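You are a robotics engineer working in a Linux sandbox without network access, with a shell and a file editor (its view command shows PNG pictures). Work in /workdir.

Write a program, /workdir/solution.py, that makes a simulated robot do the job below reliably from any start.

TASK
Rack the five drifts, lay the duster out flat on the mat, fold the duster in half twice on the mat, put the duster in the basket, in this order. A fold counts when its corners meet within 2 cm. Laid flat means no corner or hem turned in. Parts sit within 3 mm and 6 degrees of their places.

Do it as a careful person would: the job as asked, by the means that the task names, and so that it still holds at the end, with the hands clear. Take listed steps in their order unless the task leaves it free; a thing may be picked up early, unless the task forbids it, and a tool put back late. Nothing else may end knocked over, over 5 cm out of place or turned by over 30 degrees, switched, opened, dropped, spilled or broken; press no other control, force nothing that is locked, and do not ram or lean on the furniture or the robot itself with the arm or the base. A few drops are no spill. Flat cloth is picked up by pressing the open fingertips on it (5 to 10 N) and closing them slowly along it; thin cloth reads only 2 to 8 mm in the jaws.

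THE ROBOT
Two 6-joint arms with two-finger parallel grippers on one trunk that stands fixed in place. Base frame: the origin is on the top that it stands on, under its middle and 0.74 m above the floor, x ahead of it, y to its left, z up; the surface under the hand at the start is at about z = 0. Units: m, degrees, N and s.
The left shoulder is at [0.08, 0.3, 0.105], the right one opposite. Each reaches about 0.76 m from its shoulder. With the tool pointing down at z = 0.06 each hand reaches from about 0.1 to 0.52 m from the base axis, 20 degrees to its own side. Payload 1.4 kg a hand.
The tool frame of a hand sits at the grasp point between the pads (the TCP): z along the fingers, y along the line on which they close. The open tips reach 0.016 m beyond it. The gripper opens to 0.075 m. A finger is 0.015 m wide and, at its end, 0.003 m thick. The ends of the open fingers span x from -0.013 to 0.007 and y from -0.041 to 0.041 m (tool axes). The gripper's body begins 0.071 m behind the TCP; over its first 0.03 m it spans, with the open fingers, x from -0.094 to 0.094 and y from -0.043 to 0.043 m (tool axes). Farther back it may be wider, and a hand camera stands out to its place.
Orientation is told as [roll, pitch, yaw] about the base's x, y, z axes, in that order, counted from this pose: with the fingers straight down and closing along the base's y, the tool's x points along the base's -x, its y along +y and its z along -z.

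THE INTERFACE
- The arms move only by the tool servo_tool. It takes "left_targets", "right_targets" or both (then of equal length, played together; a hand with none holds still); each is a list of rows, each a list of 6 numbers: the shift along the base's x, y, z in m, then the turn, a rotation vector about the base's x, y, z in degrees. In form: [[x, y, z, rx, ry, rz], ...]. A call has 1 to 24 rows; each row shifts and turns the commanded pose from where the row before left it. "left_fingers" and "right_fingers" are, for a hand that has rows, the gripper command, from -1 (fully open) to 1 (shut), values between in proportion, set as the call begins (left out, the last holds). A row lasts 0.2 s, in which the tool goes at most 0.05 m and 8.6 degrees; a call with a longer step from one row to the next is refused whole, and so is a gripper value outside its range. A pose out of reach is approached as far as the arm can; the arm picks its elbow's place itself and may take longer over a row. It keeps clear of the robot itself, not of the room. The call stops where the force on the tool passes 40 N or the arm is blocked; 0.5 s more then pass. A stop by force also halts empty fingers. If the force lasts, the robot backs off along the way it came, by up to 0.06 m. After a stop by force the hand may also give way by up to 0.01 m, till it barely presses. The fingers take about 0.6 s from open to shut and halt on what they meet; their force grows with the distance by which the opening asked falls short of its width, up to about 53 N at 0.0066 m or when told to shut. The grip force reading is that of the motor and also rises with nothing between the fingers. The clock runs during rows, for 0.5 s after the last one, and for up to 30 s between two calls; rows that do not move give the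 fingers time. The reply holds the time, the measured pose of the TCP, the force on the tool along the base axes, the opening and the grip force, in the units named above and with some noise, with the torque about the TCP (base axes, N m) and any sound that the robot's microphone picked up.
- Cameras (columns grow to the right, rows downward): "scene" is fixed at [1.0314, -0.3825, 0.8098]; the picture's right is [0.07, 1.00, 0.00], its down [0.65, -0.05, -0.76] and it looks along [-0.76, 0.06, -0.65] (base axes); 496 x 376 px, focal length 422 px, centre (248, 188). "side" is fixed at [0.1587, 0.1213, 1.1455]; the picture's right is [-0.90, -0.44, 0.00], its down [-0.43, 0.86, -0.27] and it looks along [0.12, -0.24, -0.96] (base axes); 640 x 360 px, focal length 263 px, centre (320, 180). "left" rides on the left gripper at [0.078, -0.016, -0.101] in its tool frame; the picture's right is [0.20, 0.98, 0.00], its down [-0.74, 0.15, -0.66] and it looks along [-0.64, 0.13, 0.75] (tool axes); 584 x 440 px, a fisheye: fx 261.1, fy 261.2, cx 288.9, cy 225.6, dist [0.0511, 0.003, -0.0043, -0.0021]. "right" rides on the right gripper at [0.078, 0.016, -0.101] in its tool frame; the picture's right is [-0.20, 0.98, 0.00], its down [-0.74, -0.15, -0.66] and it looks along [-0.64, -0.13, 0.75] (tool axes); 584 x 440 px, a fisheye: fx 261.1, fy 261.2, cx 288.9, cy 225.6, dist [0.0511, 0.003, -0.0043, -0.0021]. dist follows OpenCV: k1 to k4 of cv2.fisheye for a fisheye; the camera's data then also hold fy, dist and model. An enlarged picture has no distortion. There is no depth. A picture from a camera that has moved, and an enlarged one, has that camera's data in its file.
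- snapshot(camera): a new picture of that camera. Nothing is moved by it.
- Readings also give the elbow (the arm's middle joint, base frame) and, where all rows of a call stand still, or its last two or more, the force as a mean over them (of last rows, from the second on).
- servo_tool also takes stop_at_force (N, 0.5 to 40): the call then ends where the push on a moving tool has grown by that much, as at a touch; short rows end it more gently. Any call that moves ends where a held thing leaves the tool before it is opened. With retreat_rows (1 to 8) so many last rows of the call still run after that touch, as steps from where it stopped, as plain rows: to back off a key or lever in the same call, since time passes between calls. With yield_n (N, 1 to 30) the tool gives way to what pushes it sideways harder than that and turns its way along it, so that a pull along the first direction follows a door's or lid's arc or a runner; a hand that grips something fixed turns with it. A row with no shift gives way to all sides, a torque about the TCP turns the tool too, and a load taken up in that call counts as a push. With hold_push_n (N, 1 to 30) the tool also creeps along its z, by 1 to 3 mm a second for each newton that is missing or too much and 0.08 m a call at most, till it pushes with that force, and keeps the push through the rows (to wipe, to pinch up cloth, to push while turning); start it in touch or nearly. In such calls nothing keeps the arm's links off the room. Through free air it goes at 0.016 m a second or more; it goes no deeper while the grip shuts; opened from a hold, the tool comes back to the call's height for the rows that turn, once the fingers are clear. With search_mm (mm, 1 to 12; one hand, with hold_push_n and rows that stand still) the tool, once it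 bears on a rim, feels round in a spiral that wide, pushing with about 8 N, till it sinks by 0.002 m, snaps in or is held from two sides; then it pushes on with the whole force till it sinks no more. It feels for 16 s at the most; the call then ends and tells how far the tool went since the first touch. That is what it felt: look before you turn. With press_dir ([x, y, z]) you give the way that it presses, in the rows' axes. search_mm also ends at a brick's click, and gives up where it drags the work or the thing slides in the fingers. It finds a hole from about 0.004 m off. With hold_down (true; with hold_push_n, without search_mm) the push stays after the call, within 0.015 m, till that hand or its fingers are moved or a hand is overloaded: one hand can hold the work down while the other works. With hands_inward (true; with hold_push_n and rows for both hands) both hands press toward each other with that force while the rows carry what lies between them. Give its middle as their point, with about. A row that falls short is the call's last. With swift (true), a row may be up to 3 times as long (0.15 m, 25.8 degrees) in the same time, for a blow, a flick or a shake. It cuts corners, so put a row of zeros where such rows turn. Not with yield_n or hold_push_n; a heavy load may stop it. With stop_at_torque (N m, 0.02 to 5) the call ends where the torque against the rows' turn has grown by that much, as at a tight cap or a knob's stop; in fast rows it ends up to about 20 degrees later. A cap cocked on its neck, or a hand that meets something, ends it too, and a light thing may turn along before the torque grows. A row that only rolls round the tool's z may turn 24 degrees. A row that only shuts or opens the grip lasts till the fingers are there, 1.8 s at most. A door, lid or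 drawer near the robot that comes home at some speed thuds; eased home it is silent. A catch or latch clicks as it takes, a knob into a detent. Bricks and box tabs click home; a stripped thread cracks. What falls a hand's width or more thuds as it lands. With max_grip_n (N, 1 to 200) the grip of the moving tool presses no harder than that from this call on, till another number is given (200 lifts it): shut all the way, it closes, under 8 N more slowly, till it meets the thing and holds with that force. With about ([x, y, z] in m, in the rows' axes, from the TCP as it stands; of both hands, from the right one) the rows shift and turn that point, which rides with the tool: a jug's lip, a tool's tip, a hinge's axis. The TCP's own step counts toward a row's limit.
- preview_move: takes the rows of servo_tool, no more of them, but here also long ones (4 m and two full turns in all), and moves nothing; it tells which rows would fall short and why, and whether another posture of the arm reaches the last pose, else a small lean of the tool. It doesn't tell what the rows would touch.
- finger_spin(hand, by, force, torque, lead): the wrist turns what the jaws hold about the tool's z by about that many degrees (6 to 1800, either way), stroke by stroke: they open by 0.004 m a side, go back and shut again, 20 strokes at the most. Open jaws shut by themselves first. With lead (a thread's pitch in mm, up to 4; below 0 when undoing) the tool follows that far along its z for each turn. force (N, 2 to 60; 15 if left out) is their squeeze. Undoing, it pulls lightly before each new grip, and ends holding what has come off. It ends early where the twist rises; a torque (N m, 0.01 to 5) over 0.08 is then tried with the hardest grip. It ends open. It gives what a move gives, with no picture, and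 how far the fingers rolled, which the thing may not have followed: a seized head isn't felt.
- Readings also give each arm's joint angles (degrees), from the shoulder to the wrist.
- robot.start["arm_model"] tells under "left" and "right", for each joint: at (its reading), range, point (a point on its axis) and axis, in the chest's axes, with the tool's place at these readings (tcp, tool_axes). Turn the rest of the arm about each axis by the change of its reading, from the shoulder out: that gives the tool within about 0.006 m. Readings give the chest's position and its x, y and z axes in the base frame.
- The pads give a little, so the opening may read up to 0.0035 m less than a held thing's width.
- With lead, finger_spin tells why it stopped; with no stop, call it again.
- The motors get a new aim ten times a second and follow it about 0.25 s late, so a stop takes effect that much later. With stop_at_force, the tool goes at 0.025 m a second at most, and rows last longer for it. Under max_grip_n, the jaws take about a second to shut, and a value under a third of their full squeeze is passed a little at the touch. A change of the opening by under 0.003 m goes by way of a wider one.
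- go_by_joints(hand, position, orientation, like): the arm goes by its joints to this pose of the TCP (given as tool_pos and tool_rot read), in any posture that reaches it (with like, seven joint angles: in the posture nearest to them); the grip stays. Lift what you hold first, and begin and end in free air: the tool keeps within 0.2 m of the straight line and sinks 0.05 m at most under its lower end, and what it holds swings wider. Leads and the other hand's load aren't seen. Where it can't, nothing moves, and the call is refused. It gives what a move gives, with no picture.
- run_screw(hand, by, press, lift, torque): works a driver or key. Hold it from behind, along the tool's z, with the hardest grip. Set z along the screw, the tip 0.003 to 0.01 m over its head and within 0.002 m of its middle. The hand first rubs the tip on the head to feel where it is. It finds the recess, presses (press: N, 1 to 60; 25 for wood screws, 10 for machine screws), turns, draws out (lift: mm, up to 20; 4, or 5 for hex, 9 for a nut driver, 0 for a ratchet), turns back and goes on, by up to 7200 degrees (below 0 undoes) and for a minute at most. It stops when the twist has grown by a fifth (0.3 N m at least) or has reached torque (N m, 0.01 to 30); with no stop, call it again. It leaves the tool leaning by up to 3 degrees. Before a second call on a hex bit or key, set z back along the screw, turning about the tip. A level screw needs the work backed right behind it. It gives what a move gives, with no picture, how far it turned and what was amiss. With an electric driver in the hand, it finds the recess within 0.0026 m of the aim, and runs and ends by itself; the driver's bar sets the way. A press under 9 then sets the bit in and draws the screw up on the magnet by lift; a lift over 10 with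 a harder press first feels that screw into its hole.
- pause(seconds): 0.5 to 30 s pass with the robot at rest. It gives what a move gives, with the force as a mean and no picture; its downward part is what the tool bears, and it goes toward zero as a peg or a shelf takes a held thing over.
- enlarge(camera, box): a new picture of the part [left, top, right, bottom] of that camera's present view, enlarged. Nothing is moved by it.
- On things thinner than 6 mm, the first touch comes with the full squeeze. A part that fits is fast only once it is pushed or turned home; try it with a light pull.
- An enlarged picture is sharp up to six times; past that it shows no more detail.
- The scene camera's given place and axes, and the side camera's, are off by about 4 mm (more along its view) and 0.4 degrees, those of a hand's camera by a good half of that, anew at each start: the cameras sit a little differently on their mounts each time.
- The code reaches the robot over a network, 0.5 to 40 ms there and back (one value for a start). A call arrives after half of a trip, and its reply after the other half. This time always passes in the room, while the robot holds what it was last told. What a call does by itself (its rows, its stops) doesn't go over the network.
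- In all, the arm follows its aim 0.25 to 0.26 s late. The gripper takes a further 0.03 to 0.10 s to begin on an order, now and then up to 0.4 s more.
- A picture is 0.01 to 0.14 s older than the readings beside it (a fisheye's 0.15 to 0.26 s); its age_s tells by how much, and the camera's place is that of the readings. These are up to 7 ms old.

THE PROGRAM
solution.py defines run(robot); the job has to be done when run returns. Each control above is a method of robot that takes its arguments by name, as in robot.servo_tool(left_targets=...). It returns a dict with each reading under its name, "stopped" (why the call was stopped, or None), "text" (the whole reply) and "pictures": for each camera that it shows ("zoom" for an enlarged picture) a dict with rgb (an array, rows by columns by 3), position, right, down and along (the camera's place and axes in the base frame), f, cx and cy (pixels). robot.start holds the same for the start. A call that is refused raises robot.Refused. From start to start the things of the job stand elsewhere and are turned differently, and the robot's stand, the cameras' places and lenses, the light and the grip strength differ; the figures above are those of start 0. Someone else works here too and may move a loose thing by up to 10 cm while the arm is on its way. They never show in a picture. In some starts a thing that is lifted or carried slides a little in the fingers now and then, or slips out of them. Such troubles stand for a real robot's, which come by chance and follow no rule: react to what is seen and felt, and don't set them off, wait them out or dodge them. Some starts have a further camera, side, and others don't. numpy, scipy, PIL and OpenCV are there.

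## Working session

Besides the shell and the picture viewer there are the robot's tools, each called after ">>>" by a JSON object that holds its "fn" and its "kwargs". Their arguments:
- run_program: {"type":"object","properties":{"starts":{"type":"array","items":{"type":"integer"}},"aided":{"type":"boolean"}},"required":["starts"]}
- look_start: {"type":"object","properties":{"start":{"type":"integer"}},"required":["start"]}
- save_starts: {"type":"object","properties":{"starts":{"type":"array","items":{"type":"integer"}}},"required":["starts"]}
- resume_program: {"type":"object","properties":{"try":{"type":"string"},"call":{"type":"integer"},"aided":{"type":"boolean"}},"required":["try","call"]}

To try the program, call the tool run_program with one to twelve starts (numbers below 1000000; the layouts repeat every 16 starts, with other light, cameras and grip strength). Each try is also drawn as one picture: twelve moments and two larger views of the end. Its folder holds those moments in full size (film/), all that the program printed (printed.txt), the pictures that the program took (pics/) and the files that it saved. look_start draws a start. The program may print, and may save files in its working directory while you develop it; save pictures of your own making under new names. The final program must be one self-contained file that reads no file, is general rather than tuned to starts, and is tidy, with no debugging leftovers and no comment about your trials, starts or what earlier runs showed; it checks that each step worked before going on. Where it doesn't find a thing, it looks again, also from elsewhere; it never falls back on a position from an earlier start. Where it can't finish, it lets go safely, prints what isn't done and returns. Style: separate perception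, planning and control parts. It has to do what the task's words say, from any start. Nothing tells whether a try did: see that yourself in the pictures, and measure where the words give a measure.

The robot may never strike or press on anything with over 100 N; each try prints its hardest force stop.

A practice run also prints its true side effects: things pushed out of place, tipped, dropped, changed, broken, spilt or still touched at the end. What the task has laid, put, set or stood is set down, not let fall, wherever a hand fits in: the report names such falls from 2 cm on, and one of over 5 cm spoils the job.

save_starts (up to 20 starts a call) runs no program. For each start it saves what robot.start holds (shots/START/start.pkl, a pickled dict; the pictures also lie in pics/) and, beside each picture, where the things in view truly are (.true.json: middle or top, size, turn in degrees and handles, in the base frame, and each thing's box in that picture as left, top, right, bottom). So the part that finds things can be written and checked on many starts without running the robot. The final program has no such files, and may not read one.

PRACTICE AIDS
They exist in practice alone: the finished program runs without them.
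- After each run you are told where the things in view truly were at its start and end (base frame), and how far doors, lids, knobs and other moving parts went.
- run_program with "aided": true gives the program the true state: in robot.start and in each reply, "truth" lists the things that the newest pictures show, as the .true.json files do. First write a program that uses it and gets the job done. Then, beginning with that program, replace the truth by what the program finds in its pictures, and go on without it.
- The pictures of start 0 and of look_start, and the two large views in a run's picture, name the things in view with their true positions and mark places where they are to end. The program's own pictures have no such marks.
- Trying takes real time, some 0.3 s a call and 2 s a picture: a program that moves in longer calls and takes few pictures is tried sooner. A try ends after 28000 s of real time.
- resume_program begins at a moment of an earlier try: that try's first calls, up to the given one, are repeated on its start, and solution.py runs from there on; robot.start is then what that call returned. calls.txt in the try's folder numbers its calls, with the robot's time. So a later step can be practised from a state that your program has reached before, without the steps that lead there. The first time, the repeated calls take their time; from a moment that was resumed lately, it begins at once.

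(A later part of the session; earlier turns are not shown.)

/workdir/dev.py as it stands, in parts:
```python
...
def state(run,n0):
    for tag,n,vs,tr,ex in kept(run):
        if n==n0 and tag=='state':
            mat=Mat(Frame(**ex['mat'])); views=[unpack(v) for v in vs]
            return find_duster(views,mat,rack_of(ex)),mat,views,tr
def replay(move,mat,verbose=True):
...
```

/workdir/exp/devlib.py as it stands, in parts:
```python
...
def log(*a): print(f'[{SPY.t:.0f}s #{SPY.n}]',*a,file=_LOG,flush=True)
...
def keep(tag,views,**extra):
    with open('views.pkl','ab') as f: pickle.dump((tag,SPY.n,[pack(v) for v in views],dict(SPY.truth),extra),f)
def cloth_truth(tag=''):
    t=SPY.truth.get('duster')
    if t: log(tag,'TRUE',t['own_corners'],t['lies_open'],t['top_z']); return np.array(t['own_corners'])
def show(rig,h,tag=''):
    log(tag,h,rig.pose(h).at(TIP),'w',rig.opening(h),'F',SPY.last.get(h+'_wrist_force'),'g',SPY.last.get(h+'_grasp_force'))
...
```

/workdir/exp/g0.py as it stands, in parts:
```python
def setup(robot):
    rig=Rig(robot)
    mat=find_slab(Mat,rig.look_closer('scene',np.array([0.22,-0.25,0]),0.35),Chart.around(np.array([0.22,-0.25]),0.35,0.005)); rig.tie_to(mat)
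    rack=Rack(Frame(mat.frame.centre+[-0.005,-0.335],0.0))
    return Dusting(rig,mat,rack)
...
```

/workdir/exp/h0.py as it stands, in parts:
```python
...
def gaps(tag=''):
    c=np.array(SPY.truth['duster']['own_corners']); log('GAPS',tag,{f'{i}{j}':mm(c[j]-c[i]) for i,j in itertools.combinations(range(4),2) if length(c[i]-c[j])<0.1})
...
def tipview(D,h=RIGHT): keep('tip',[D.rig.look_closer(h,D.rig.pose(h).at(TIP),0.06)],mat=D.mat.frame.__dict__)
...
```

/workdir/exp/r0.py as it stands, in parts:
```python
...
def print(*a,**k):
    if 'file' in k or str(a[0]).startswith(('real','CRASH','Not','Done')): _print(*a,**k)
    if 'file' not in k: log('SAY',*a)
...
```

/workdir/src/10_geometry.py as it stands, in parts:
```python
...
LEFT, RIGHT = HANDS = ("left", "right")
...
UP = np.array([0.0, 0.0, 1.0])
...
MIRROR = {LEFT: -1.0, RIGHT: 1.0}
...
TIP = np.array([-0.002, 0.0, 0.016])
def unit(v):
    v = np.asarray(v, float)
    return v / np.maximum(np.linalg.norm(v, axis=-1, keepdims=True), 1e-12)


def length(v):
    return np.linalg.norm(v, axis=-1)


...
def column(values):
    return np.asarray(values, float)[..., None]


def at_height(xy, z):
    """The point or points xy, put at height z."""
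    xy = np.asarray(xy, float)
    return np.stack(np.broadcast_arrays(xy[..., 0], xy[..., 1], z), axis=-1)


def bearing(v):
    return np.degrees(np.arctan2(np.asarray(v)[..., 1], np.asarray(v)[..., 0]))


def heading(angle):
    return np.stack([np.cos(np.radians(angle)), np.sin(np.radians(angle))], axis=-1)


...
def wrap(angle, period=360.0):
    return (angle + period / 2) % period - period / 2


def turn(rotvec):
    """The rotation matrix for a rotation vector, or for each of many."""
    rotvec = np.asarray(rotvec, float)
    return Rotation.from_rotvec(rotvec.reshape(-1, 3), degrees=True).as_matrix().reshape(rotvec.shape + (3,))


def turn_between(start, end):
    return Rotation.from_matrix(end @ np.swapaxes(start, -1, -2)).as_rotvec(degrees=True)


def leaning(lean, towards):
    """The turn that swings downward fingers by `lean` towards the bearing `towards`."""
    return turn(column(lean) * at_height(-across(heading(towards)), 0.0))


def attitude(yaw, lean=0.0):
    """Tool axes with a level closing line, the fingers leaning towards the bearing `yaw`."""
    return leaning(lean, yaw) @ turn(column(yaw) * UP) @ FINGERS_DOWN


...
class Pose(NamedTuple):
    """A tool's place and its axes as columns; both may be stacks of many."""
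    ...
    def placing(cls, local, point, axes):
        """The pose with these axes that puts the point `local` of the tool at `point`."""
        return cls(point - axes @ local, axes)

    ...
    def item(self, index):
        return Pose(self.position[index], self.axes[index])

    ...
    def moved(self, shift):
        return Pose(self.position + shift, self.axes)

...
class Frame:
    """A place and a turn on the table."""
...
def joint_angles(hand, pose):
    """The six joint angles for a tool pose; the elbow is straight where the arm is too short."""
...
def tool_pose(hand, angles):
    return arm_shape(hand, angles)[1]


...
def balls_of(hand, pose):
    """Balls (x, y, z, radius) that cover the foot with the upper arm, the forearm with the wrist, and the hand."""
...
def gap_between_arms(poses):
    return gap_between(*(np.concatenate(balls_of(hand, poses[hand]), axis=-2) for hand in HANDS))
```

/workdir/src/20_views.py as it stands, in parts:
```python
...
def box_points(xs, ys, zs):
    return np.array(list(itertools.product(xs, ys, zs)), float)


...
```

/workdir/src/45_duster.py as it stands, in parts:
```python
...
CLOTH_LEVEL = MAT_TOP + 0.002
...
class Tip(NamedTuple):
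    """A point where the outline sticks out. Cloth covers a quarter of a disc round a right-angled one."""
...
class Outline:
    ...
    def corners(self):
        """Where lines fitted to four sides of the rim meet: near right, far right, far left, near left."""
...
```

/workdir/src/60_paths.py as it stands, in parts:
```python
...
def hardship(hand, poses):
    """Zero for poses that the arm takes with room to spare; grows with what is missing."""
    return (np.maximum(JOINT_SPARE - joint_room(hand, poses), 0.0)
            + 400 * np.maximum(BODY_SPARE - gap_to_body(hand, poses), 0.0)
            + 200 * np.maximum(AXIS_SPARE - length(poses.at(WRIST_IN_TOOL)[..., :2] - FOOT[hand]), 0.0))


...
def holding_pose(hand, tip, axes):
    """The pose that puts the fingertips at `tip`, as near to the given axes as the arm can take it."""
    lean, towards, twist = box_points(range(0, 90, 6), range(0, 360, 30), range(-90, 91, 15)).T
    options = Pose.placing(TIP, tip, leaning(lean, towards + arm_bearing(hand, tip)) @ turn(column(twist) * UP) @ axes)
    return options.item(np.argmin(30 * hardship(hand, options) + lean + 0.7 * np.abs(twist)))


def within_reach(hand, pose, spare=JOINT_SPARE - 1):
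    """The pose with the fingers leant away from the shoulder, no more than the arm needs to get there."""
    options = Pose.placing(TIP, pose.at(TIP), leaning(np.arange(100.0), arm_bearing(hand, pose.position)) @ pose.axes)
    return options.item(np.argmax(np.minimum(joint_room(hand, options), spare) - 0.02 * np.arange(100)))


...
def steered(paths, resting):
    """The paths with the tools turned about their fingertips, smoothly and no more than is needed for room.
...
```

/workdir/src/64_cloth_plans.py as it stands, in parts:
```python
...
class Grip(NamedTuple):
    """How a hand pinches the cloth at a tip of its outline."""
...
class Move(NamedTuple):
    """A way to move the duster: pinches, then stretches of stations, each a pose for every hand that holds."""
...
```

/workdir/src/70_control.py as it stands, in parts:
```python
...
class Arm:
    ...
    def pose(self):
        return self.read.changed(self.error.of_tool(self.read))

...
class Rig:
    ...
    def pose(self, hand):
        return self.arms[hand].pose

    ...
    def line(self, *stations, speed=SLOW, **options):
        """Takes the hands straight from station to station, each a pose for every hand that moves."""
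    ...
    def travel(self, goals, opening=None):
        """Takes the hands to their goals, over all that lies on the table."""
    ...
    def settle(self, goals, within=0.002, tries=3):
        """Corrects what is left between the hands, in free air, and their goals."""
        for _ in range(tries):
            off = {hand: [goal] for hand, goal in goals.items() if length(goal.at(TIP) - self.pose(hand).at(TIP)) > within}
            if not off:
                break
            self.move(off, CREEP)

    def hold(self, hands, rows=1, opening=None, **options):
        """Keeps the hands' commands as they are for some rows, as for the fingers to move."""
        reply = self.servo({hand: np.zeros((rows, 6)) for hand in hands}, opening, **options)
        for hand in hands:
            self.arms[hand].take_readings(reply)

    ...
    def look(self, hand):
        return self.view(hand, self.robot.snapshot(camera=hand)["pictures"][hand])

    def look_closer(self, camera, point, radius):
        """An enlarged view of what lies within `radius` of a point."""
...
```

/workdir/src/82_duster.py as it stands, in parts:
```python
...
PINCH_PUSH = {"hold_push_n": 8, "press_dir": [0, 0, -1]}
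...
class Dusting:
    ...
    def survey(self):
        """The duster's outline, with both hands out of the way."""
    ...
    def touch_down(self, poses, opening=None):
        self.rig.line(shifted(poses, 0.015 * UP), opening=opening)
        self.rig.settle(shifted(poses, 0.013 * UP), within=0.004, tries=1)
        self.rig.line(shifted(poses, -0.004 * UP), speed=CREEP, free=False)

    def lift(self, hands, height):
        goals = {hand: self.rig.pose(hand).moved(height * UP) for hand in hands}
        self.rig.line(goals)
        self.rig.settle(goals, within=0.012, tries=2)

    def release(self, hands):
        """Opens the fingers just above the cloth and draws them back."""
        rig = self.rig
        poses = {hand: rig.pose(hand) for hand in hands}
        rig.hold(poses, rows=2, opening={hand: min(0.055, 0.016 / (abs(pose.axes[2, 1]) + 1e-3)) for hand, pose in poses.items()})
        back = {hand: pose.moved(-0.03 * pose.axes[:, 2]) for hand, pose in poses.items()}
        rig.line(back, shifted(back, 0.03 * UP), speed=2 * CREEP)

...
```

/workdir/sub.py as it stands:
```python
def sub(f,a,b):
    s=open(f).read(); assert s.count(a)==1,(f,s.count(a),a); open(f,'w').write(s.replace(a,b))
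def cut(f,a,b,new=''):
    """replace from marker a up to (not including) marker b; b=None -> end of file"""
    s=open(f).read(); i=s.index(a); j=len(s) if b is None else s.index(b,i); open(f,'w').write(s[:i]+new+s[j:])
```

```bash
cd /workdir && cat > exp/h4.py <<'E'
def corner_grip(h,c,i,yaw_off,lean,depth=0.028):
    w=unit(unit(c[i-1]-c[i])+unit(c[(i+1)%4]-c[i])); t=Tip(c[i],w)
    return Grip(t,Pose.placing(TIP,at_height(c[i]+depth*w,CLOTH_LEVEL+0.0001*lean),attitude(bearing(w)+yaw_off,float(lean))),0.074,0)
def plan_u(c,mat,P=(0.37,-0.19),w=-150.0):
    gr,gl=corner_grip(RIGHT,c,2,180,0),corner_grip(LEFT,c,3,0,25)
    aside=steered({RIGHT:[gr.pose.moved(0.015*UP)]*8},{LEFT:gl.pose})[RIGHT][-1]
    A={LEFT:gl.pose.axes,RIGHT:aside.axes}; apart=gl.spot-gr.spot; mid=(gl.spot+gr.spot)/2; sw=wrap(w-90-bearing(apart)); P=np.array(P)
    def st(c,z,k=1.0): return {h:holding_pose(h,at_height(c-MIRROR[h]*length(apart)/2*heading(bearing(apart)+k*sw),z),turn(k*sw*UP)@A[h]) for h in HANDS}
    at=lambda s,z: st(P+s*heading(w),z); top=P-0.03*heading(w)
    up=[st(mid+k*(top-mid),z,s) for k,z,s in ((0.3,0.13,0.1),(0.7,0.27,0.5),(1,0.32,1))]
    return Move('u',{LEFT:gl,RIGHT:gr},[up,[at(-0.01,0.295),at(0.12,0.225),at(0.19,0.14)],[at(0.14,0.125),at(0.06,0.09),at(0.015,0.025)]]),aside
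E
cat > exp/h2.py <<'E'
def closeup(D,r=0.2):
    p=(D.rig.pose(RIGHT).at(TIP)+D.rig.pose(LEFT).at(TIP))*[.5,.5,0.2]
    for c in D.rig.fixed: keep('sc',[D.rig.look_closer(c,p,r)],mat=D.mat.frame.__dict__)
    cloth_truth()
def main(robot):
    D=setup(robot); rig=D.rig
    o=D.survey(); m,aside=plan_u(o.corners(),D.mat)
    for h in (RIGHT,LEFT):
        g=m.grips[h]; rig.travel({h:within_reach(h,g.pose.moved(0.045*UP))}); rig.look(h)
        D.touch_down({h:g.pose},g.opening); rig.hold([h],rows=5,**PINCH_PUSH); tipview(D,h); rig.hold([h],rows=6,opening=0.0,**PINCH_PUSH); rig.hold([h],opening=0.0)
        D.lift([h],0.015); show(rig,h); tipview(D,h)
        if h==RIGHT: rig.line({h:aside}); rig.settle({h:aside},0.004)
    for s in m.stretches: rig.line(*s,speed=0.14); closeup(D)
    D.release(HANDS); D.survey(); gaps()
E
./mk r0 f1 g0 h0 h4 h2
python3 - <<'E'
from dev import *
def after(*a): return lambda f:f
exec(open('exp/h0.py').read());exec(open('exp/h4.py').read())
o,mat,views,tr=state('026_start65',8)
m,aside=plan_u(o.corners(),mat)
for h,g in m.grips.items(): print(h,g.spot,g.yaw,joint_angles(h,g.pose))
print(joint_angles(RIGHT,aside),turn_between(m.grips[RIGHT].pose.axes,aside.axes),gap_between_arms({RIGHT:aside,LEFT:m.grips[LEFT].pose}))
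m.grips[RIGHT]=m.grips[RIGHT]._replace(pose=aside.moved(-0.03*UP))
import io,contextlib
b=io.StringIO()
with contextlib.redirect_stdout(b): replay(m,mat)
print('\n'.join(b.getvalue().split('\n')[::3]))
E
```

```text
left [ 0.2444 -0.1045] -45.71904497594216 [67.3489 27.0278 95.6609 33.8759 98.9621 19.7673]
right [ 0.356  -0.1059] 44.73518621134107 [ 34.4639  30.313   89.9449  59.7421  90.     -10.2713]
[ 26.95    43.599   69.4042  81.0058  73.0829 -20.695 ] [ 9.207  19.797   0.8064] 0.03785065606012241
l [ 0.25 -0.11  0.06] [ 67  24  88  43 100  18] b0.077 r [ 0.36 -0.11  0.05] [ 25  38  71  80  72 -22] b0.093 gap 0.040
l [ 0.27 -0.12  0.13] [ 67  23  76  50 103  12] b0.098 r [ 0.38 -0.13  0.13] [ 18  26  70  81  65 -24] b0.095 gap 0.038
l [ 0.31 -0.12  0.23] [ 61  17  67  50  90 -11] b0.128 r [ 0.41 -0.17  0.23] [  9  14  63  80  62 -14] b0.088 gap 0.054
l [ 0.34 -0.13  0.3 ] [ 54  16  62  47  77 -34] b0.152 r [ 0.42 -0.2   0.3 ] [ 0 10 58 79 59  1] b0.079 gap 0.081

l [ 0.36 -0.13  0.3 ] [ 52  20  55  51  68 -49] b0.162 r [ 0.41 -0.23  0.3 ] [-5  7 61 79 58 10] b0.078 gap 0.087
l [ 0.29 -0.17  0.26] [ 60  23  56  52  71 -41] b0.131 r [ 0.35 -0.27  0.26] [-13  -8  85  76  58   2] b0.075 gap 0.086
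l [ 0.22 -0.21  0.2 ] [ 69  27  61  48  73 -32] b0.094 r [ 0.28 -0.31  0.2 ] [-27 -20 104  78  59  -2] b0.037 gap 0.074
l [ 0.18 -0.24  0.14] [ 72  26  79  27  68 -25] b0.078 r [ 0.23 -0.33  0.14] [-41 -16 117  81  64  16] b0.028 gap 0.038
l [ 0.2  -0.22  0.13] [ 71  30  70  39  71 -29] b0.083 r [ 0.26 -0.32  0.13] [-28 -10 112  79  69  10] b0.028 gap 0.039
l [ 0.24 -0.2   0.12] [ 68  37  58  54  74 -34] b0.100 r [ 0.29 -0.3   0.12] [-15   2 104  77  70  -1] b0.038 gap 0.050
l [ 0.29 -0.17  0.09] [ 61  42  55  59  72 -41] b0.128 r [ 0.35 -0.27  0.09] [-7 16 95 75 69  6] b0.065 gap 0.042
l [ 0.32 -0.15  0.04] [ 57  47  54  59  71 -45] b0.142 r [ 0.38 -0.25  0.04] [-4 24 96 65 69  9] b0.088 gap 0.039
```

>>> {"fn": "resume_program", "kwargs": {"try": "021_start65", "call": 448, "aided": true}}

```text
start 65: the program ran to its end; ended at 645 s after 55 calls; force stops 0; side effects: none; picture: runs/029_start65/film.png
truly, at the start (base frame, m): red bearing drift middle [0.152, -0.767, 0.025], turned -18.0 degrees; purple bearing drift middle [0.293, -0.684, 0.025], turned -36.0 degrees; blue bearing drift middle [0.386, -0.652, 0.025], turned -118.0 degrees; green bearing drift middle [0.416, -0.795, 0.025], turned 64.0 degrees; orange bearing drift middle [0.275, -0.807, 0.025], turned 154.0 degrees; duster middle [0.312, -0.309, 0.023], its own corners [[0.254, -0.363, 0.004], [0.213, -0.281, 0.007], [0.404, -0.32, 0.004], [0.34, -0.403, 0.004]], 23% lying open; mat top [0.22, -0.3, 0.003], turned 90.0 degrees; cloth basket top [0.254, 0.107, 0.004], turned 85.0 degrees; basket middle [0.254, 0.107, 0.02], turned 85.0 degrees
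truly, at the end (base frame, m): red bearing drift middle [0.227, -0.683, 0.033], turned -66.0 degrees; purple bearing drift middle [0.202, -0.651, 0.017], turned 43.0 degrees; blue bearing drift middle [0.227, -0.587, 0.033], turned -128.0 degrees; green bearing drift middle [0.175, -0.663, 0.033], turned 9.0 degrees; orange bearing drift middle [0.175, -0.607, 0.033], turned 152.0 degrees; duster middle [0.311, -0.29, 0.015], its own corners [[0.415, -0.258, 0.006], [0.412, -0.256, 0.008], [0.398, -0.377, 0.008], [0.402, -0.32, 0.004]], 27% lying open; mat top [0.22, -0.3, 0.003], turned 90.0 degrees; cloth basket top [0.254, 0.107, 0.004], turned 85.0 degrees; basket middle [0.254, 0.107, 0.02], turned 85.0 degrees
real 153 cpu 6
```

```bash
cd /workdir && ./show 4 400
```

```text
029_start65
[583s #8] STATE TRUE [[0.384, -0.105, 0.007], [0.377, -0.103, 0.006], [0.381, -0.418, 0.008], [0.368, -0.408, 0.005]] 0.49 0.024
[597s #15]   press {'right': ([350.7, -107.8, 8.0], 11.4)}
[604s #21]  right [ 0.344 -0.102  0.023] w 0.0035 F [3.1, 2.6, 0.9] g 21.6
[610s #26]   txt: left hand out of reach, approached as far as the arm can: row 9 (row 9: the arm would meet the other arm; short by 0.024 m and 5.0 degrees) [57.9, 17.2,
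[611s #28]   txt: left hand out of reach, approached as far as the arm can: row 6 (row 6: the arm would meet the other arm; short by 0.013 m and 2.0 degrees) [62.1, 20.1,
[615s #30]   txt: left hand out of reach, approached as far as the arm can: row 2 (row 2: the arm would meet the other arm; short by 0.006 m and 1.0 degrees) [62.3, 20.6,
[617s #31]   press {'left': ([241.8, -74.0, 39.2], 0.0)}
[623s #37]  left [ 0.241 -0.07   0.043] w 0.0 F [-0.8, 1.7, -1.3] g 41.0
[627s #42]  TRUE [[0.45, -0.252, 0.336], [0.44, -0.256, 0.34], [0.464, -0.275, 0.045], [0.476, -0.26, 0.053]] 0.13 0.34
[632s #45]  TRUE [[0.255, -0.37, 0.14], [0.249, -0.37, 0.151], [0.398, -0.377, 0.008], [0.401, -0.32, 0.004]] 0.3 0.159
[636s #48]  TRUE [[0.415, -0.274, 0.027], [0.411, -0.276, 0.036], [0.398, -0.377, 0.008], [0.402, -0.321, 0.004]] 0.25 0.051
[645s #55] STATE TRUE [[0.415, -0.258, 0.006], [0.412, -0.256, 0.008], [0.398, -0.377, 0.008], [0.402, -0.32, 0.004]] 0.27 0.049
[645s #55] GAPS  {'01': [-3.0, 2.0, 2.0], '03': [-13.0, -62.0, -2.0], '13': [-10.0, -64.0, -4.0], '23': [4.0, 57.0, -4.0]}
```

View /workdir/my/m.png

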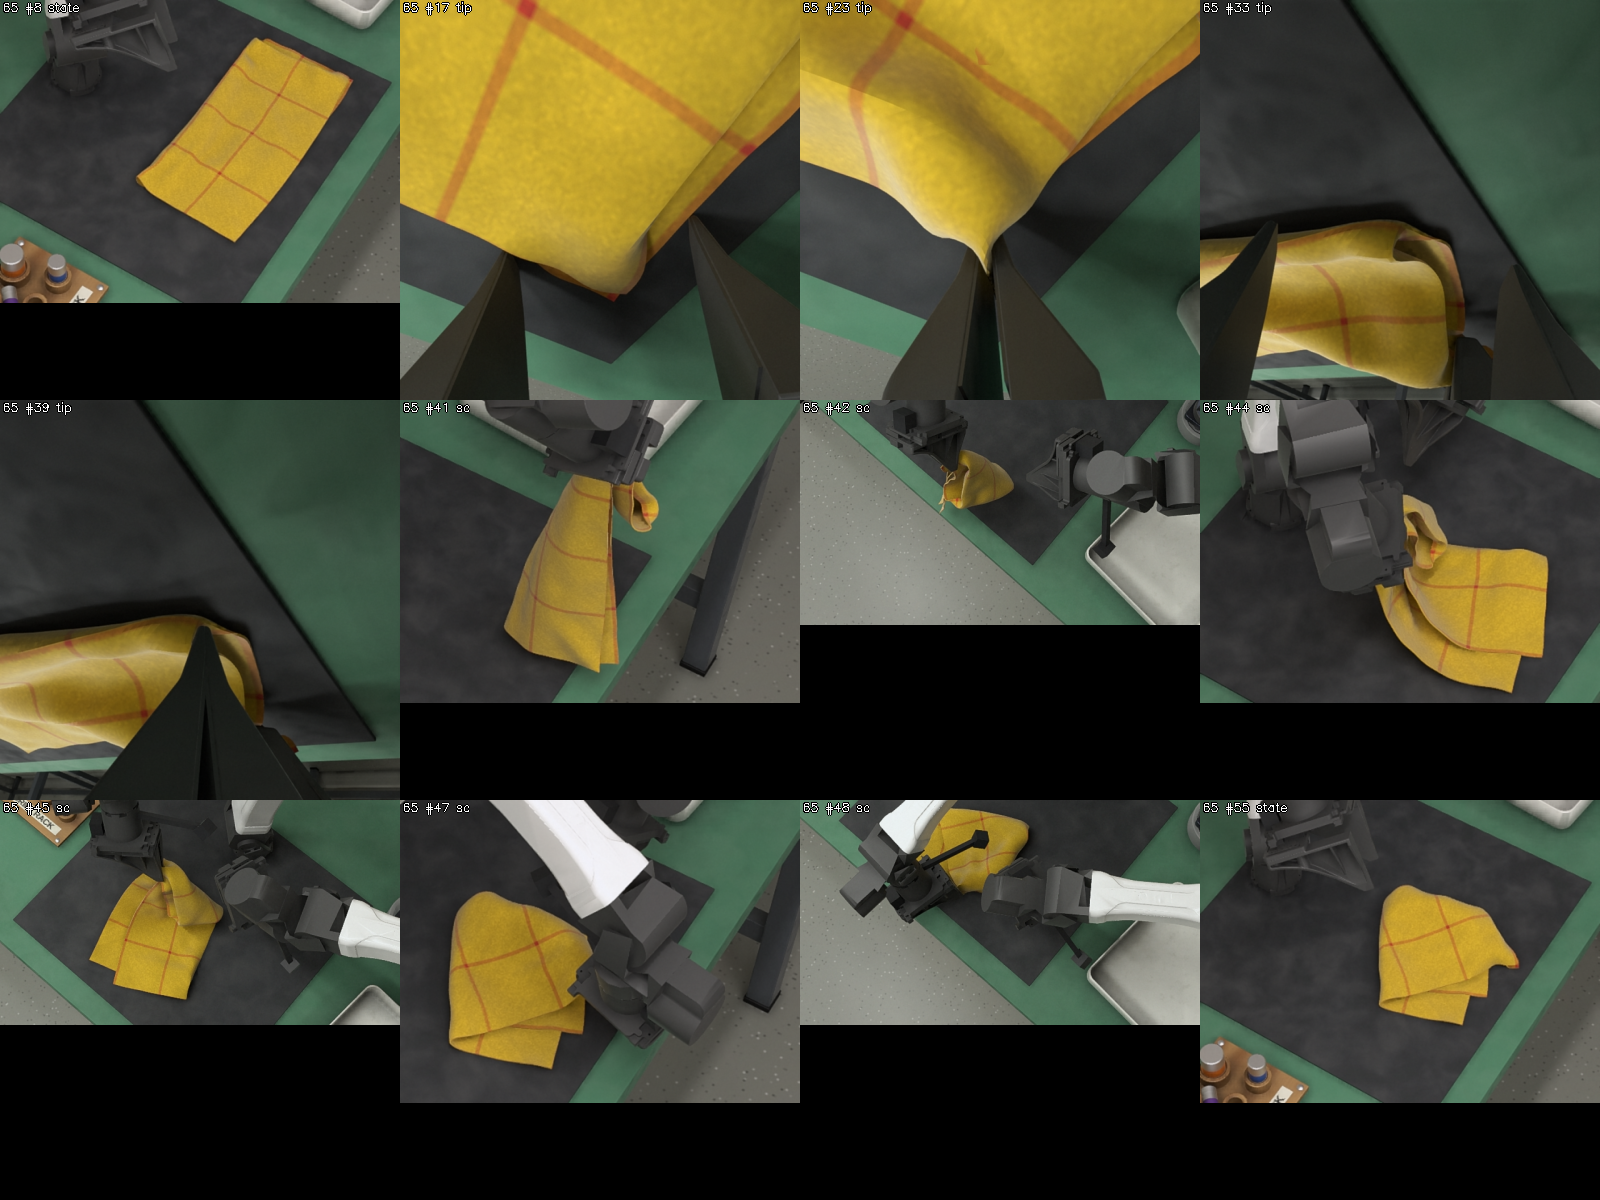

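```bash
cd /workdir
python3 - <<'E'
from dev import *
def after(*a): return lambda f:f
exec(open('exp/h0.py').read());exec(open('exp/h4.py').read())
o,mat,views,tr=state('026_start65',8)
c=o.corners(); m,aside=plan_u(c,mat); gl=m.grips[LEFT]
print('was',[round(float(gap_between_arms({RIGHT:aside,LEFT:gl.pose.moved(np.array(s))})),3) for s in ((0,0,0),(0,0,.045),(0,0,.1),(0,.03,.033))])
for name,c in (('now',c),('far',c+[0.05,0.0]),('-20',Frame(np.array([0.304,-0.247]),-20).corners([0.155,0.31]))):
  gr=corner_grip(RIGHT,c,2,180,0)
  for ll in (15,25,32):
    gl=corner_grip(LEFT,c,3,0,ll)
    lean,tow,tw=box_points(range(0,55,3),range(0,360,15),range(-45,46,15)).T
    opt=Pose.placing(TIP,gr.pose.at(TIP)+0.015*UP,leaning(lean,tow)@turn(column(tw)*UP)@gr.pose.axes)
    gap=np.min([gap_between_arms({RIGHT:opt,LEFT:gl.pose.moved(-s*gl.pose.axes[:,2])}) for s in (0,0.04,0.08)],axis=0)
    for want in (0.045,0.055):
        cost=30*hardship(RIGHT,opt)+lean+0.7*np.abs(tw)+1e4*np.maximum(want-gap,0); b=cost.argmin()
        print(name,ll,want,lean[b],tow[b],tw[b],gap[b].round(3),cost[b].round(),joint_angles(RIGHT,opt.item(b)).round())
E
```

```text
was [0.038, 0.037, 0.018, 0.047]
now 15 0.045 54.0 120.0 0.0 0.044 61.0 [ 13.  44.  80.  77.  39. -42.]
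now 15 0.055 54.0 120.0 0.0 0.044 161.0 [ 13.  44.  80.  77.  39. -42.]
now 25 0.045 33.0 135.0 0.0 0.046 33.0 [ 21.  42.  74.  78.  60. -27.]
now 25 0.055 48.0 120.0 0.0 0.056 48.0 [ 15.  41.  83.  73.  44. -37.]
now 32 0.045 21.0 150.0 0.0 0.046 21.0 [ 27.  41.  73.  78.  73. -20.]
now 32 0.055 33.0 135.0 0.0 0.058 33.0 [ 21.  42.  74.  78.  60. -27.]
far 15 0.045 54.0 105.0 -15.0 0.036 159.0 [  9.  43.  81.  64.  36. -25.]
far 15 0.055 54.0 105.0 -15.0 0.036 259.0 [  9.  43.  81.  64.  36. -25.]
far 25 0.045 42.0 120.0 0.0 0.048 42.0 [ 15.  50.  63.  80.  50. -35.]
far 25 0.055 54.0 105.0 -15.0 0.057 64.0 [  9.  43.  81.  64.  36. -25.]
far 32 0.045 30.0 120.0 0.0 0.045 33.0 [ 19.  44.  68.  74.  61. -28.]
far 32 0.055 39.0 120.0 0.0 0.057 39.0 [ 16.  48.  65.  78.  52. -33.]
-20 15 0.045 39.0 120.0 0.0 0.045 42.0 [ 10.  49.  66.  81.  54. -20.]
-20 15 0.055 54.0 105.0 0.0 0.052 82.0 [  4.  44.  80.  70.  37. -28.]
-20 25 0.045 30.0 120.0 0.0 0.048 30.0 [ 13.  44.  70.  75.  61. -14.]
-20 25 0.055 36.0 120.0 0.0 0.057 36.0 [ 11.  47.  68.  79.  56. -18.]
-20 32 0.045 18.0 135.0 0.0 0.045 18.0 [18. 44. 67. 77. 74. -8.]
-20 32 0.055 27.0 120.0 0.0 0.055 27.0 [ 14.  43.  71.  74.  64. -13.]
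```

```bash
cd /workdir && python3 - <<'E'
from dev import *
import re
names=['foot']*3+['upper']*8+['fore']*6+['wrist']*2+['cam','stalk','motor','bodyB-','bodyB+','bodyF-','bodyF+','fing','tip']
for f in sorted(glob.glob('runs/*/log.txt')):
    seen=set()
    for l in open(f):
        if 'meet the other arm' in l:
            m=re.findall(r'\[([-\d., ]+)\]',l)
            if len(m)<2: continue
            q=[np.delete(np.array(eval(x)),2) for x in m[-2:]]
            P={h:tool_pose(h,a) for h,a in zip(HANDS,q)}
            a,b=(np.concatenate(balls_of(h,P[h])) for h in HANDS)
            G=length(a[:,None,:3]-b[None,:,:3])-a[:,None,3]-b[None,:,3]
            o=np.argsort(G.ravel())[:3]; s=[(names[i//len(b)],names[i%len(b)],round(float(G.ravel()[i]),3)) for i in o]
            if s[0] not in seen: print(f[5:16],s); seen.add(s[0])
E
```

```text
020_start57 [('bodyB-', 'fore', 0.017), ('bodyB-', 'fore', 0.025), ('bodyF-', 'fore', 0.035)]
020_start57 [('bodyB-', 'fore', 0.016), ('bodyB-', 'fore', 0.024), ('bodyF-', 'fore', 0.034)]
029_start65 [('bodyB-', 'fore', 0.049), ('bodyB-', 'fore', 0.054), ('bodyB-', 'fore', 0.064)]
029_start65 [('bodyB+', 'bodyF+', 0.057), ('bodyB-', 'cam', 0.059), ('bodyB-', 'fore', 0.063)]
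029_start65 [('bodyB+', 'bodyF+', 0.052), ('bodyB-', 'cam', 0.057), ('bodyB+', 'cam', 0.072)]
```

```bash
cd /workdir && python3 - <<'E'
from sub import *
f='exp/h4.py'
sub(f,"corner_grip(LEFT,c,3,0,25)","corner_grip(LEFT,c,3,0,31,0.024)")
sub(f,"aside=steered({RIGHT:[gr.pose.moved(0.015*UP)]*8},{LEFT:gl.pose})[RIGHT][-1]","aside=Pose.placing(TIP,gr.pose.at(TIP)+0.015*UP,leaning(46.0,120.0)@gr.pose.axes)")
f='exp/h2.py'
sub(f,"rig.travel({h:within_reach(h,g.pose.moved(0.045*UP))})","rig.travel({h:within_reach(h,g.pose.moved(-(0.11 if h==LEFT else 0.045)*g.pose.axes[:,2]))})")
E
./mk r0 f1 g0 h0 h4 h2
```

```text
(no output)
```

>>> {"fn": "resume_program", "kwargs": {"try": "021_start65", "call": 448, "aided": true}}

```text
start 65: the program ran to its end; ended at 643 s after 52 calls; force stops 0; side effects: none; picture: runs/030_start65/film.png
truly, at the start (base frame, m): red bearing drift middle [0.152, -0.767, 0.025], turned -18.0 degrees; purple bearing drift middle [0.293, -0.684, 0.025], turned -36.0 degrees; blue bearing drift middle [0.386, -0.652, 0.025], turned -118.0 degrees; green bearing drift middle [0.416, -0.795, 0.025], turned 64.0 degrees; orange bearing drift middle [0.275, -0.807, 0.025], turned 154.0 degrees; duster middle [0.312, -0.309, 0.023], its own corners [[0.254, -0.363, 0.004], [0.213, -0.281, 0.007], [0.404, -0.32, 0.004], [0.34, -0.403, 0.004]], 23% lying open; mat top [0.22, -0.3, 0.003], turned 90.0 degrees; cloth basket top [0.254, 0.107, 0.004], turned 85.0 degrees; basket middle [0.254, 0.107, 0.02], turned 85.0 degrees
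truly, at the end (base frame, m): red bearing drift middle [0.227, -0.683, 0.033], turned -66.0 degrees; purple bearing drift middle [0.202, -0.651, 0.017], turned 43.0 degrees; blue bearing drift middle [0.227, -0.587, 0.033], turned -128.0 degrees; green bearing drift middle [0.175, -0.663, 0.033], turned 9.0 degrees; orange bearing drift middle [0.175, -0.607, 0.033], turned 152.0 degrees; duster middle [0.3, -0.275, 0.016], its own corners [[0.406, -0.262, 0.019], [0.409, -0.254, 0.015], [0.383, -0.3, 0.004], [0.386, -0.295, 0.004]], 22% lying open; mat top [0.22, -0.3, 0.003], turned 90.0 degrees; cloth basket top [0.254, 0.107, 0.004], turned 85.0 degrees; basket middle [0.254, 0.107, 0.02], turned 85.0 degrees
real 120 cpu 4
```

```bash
cd /workdir && ./show 4 400
```

```text
030_start65
[583s #8] STATE TRUE [[0.384, -0.105, 0.007], [0.377, -0.103, 0.006], [0.381, -0.418, 0.008], [0.368, -0.408, 0.005]] 0.49 0.024
[598s #15]   press {'right': ([351.7, -106.9, 8.1], 10.6)}
[606s #20]  right [ 0.351 -0.102  0.025] w 0.0045 F [1.1, -0.6, -1.8] g 7.3
[618s #29]   press {'left': ([241.1, -96.3, 10.4], 9.6)}
[622s #34]  left [ 0.237 -0.098  0.018] w 0.0 F [-0.5, 0.7, -1.7] g 36.4
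[627s #39]  TRUE [[0.436, -0.257, 0.331], [0.449, -0.255, 0.332], [0.464, -0.28, 0.04], [0.491, -0.272, 0.057]] 0.11 0.334
[632s #42]  TRUE [[0.241, -0.354, 0.158], [0.253, -0.35, 0.156], [0.383, -0.3, 0.004], [0.383, -0.294, 0.004]] 0.26 0.163
[635s #45]  TRUE [[0.389, -0.279, 0.032], [0.402, -0.277, 0.031], [0.383, -0.3, 0.004], [0.386, -0.295, 0.004]] 0.22 0.05
[643s #52] STATE TRUE [[0.406, -0.262, 0.019], [0.409, -0.254, 0.015], [0.383, -0.3, 0.004], [0.386, -0.295, 0.004]] 0.22 0.049
[643s #52] GAPS  {'01': [3.0, 8.0, -4.0], '02': [-23.0, -38.0, -15.0], '03': [-20.0, -33.0, -15.0], '12': [-26.0, -46.0, -11.0], '13': [-23.0, -41.0, -11.0], '23': [3.0, 
```

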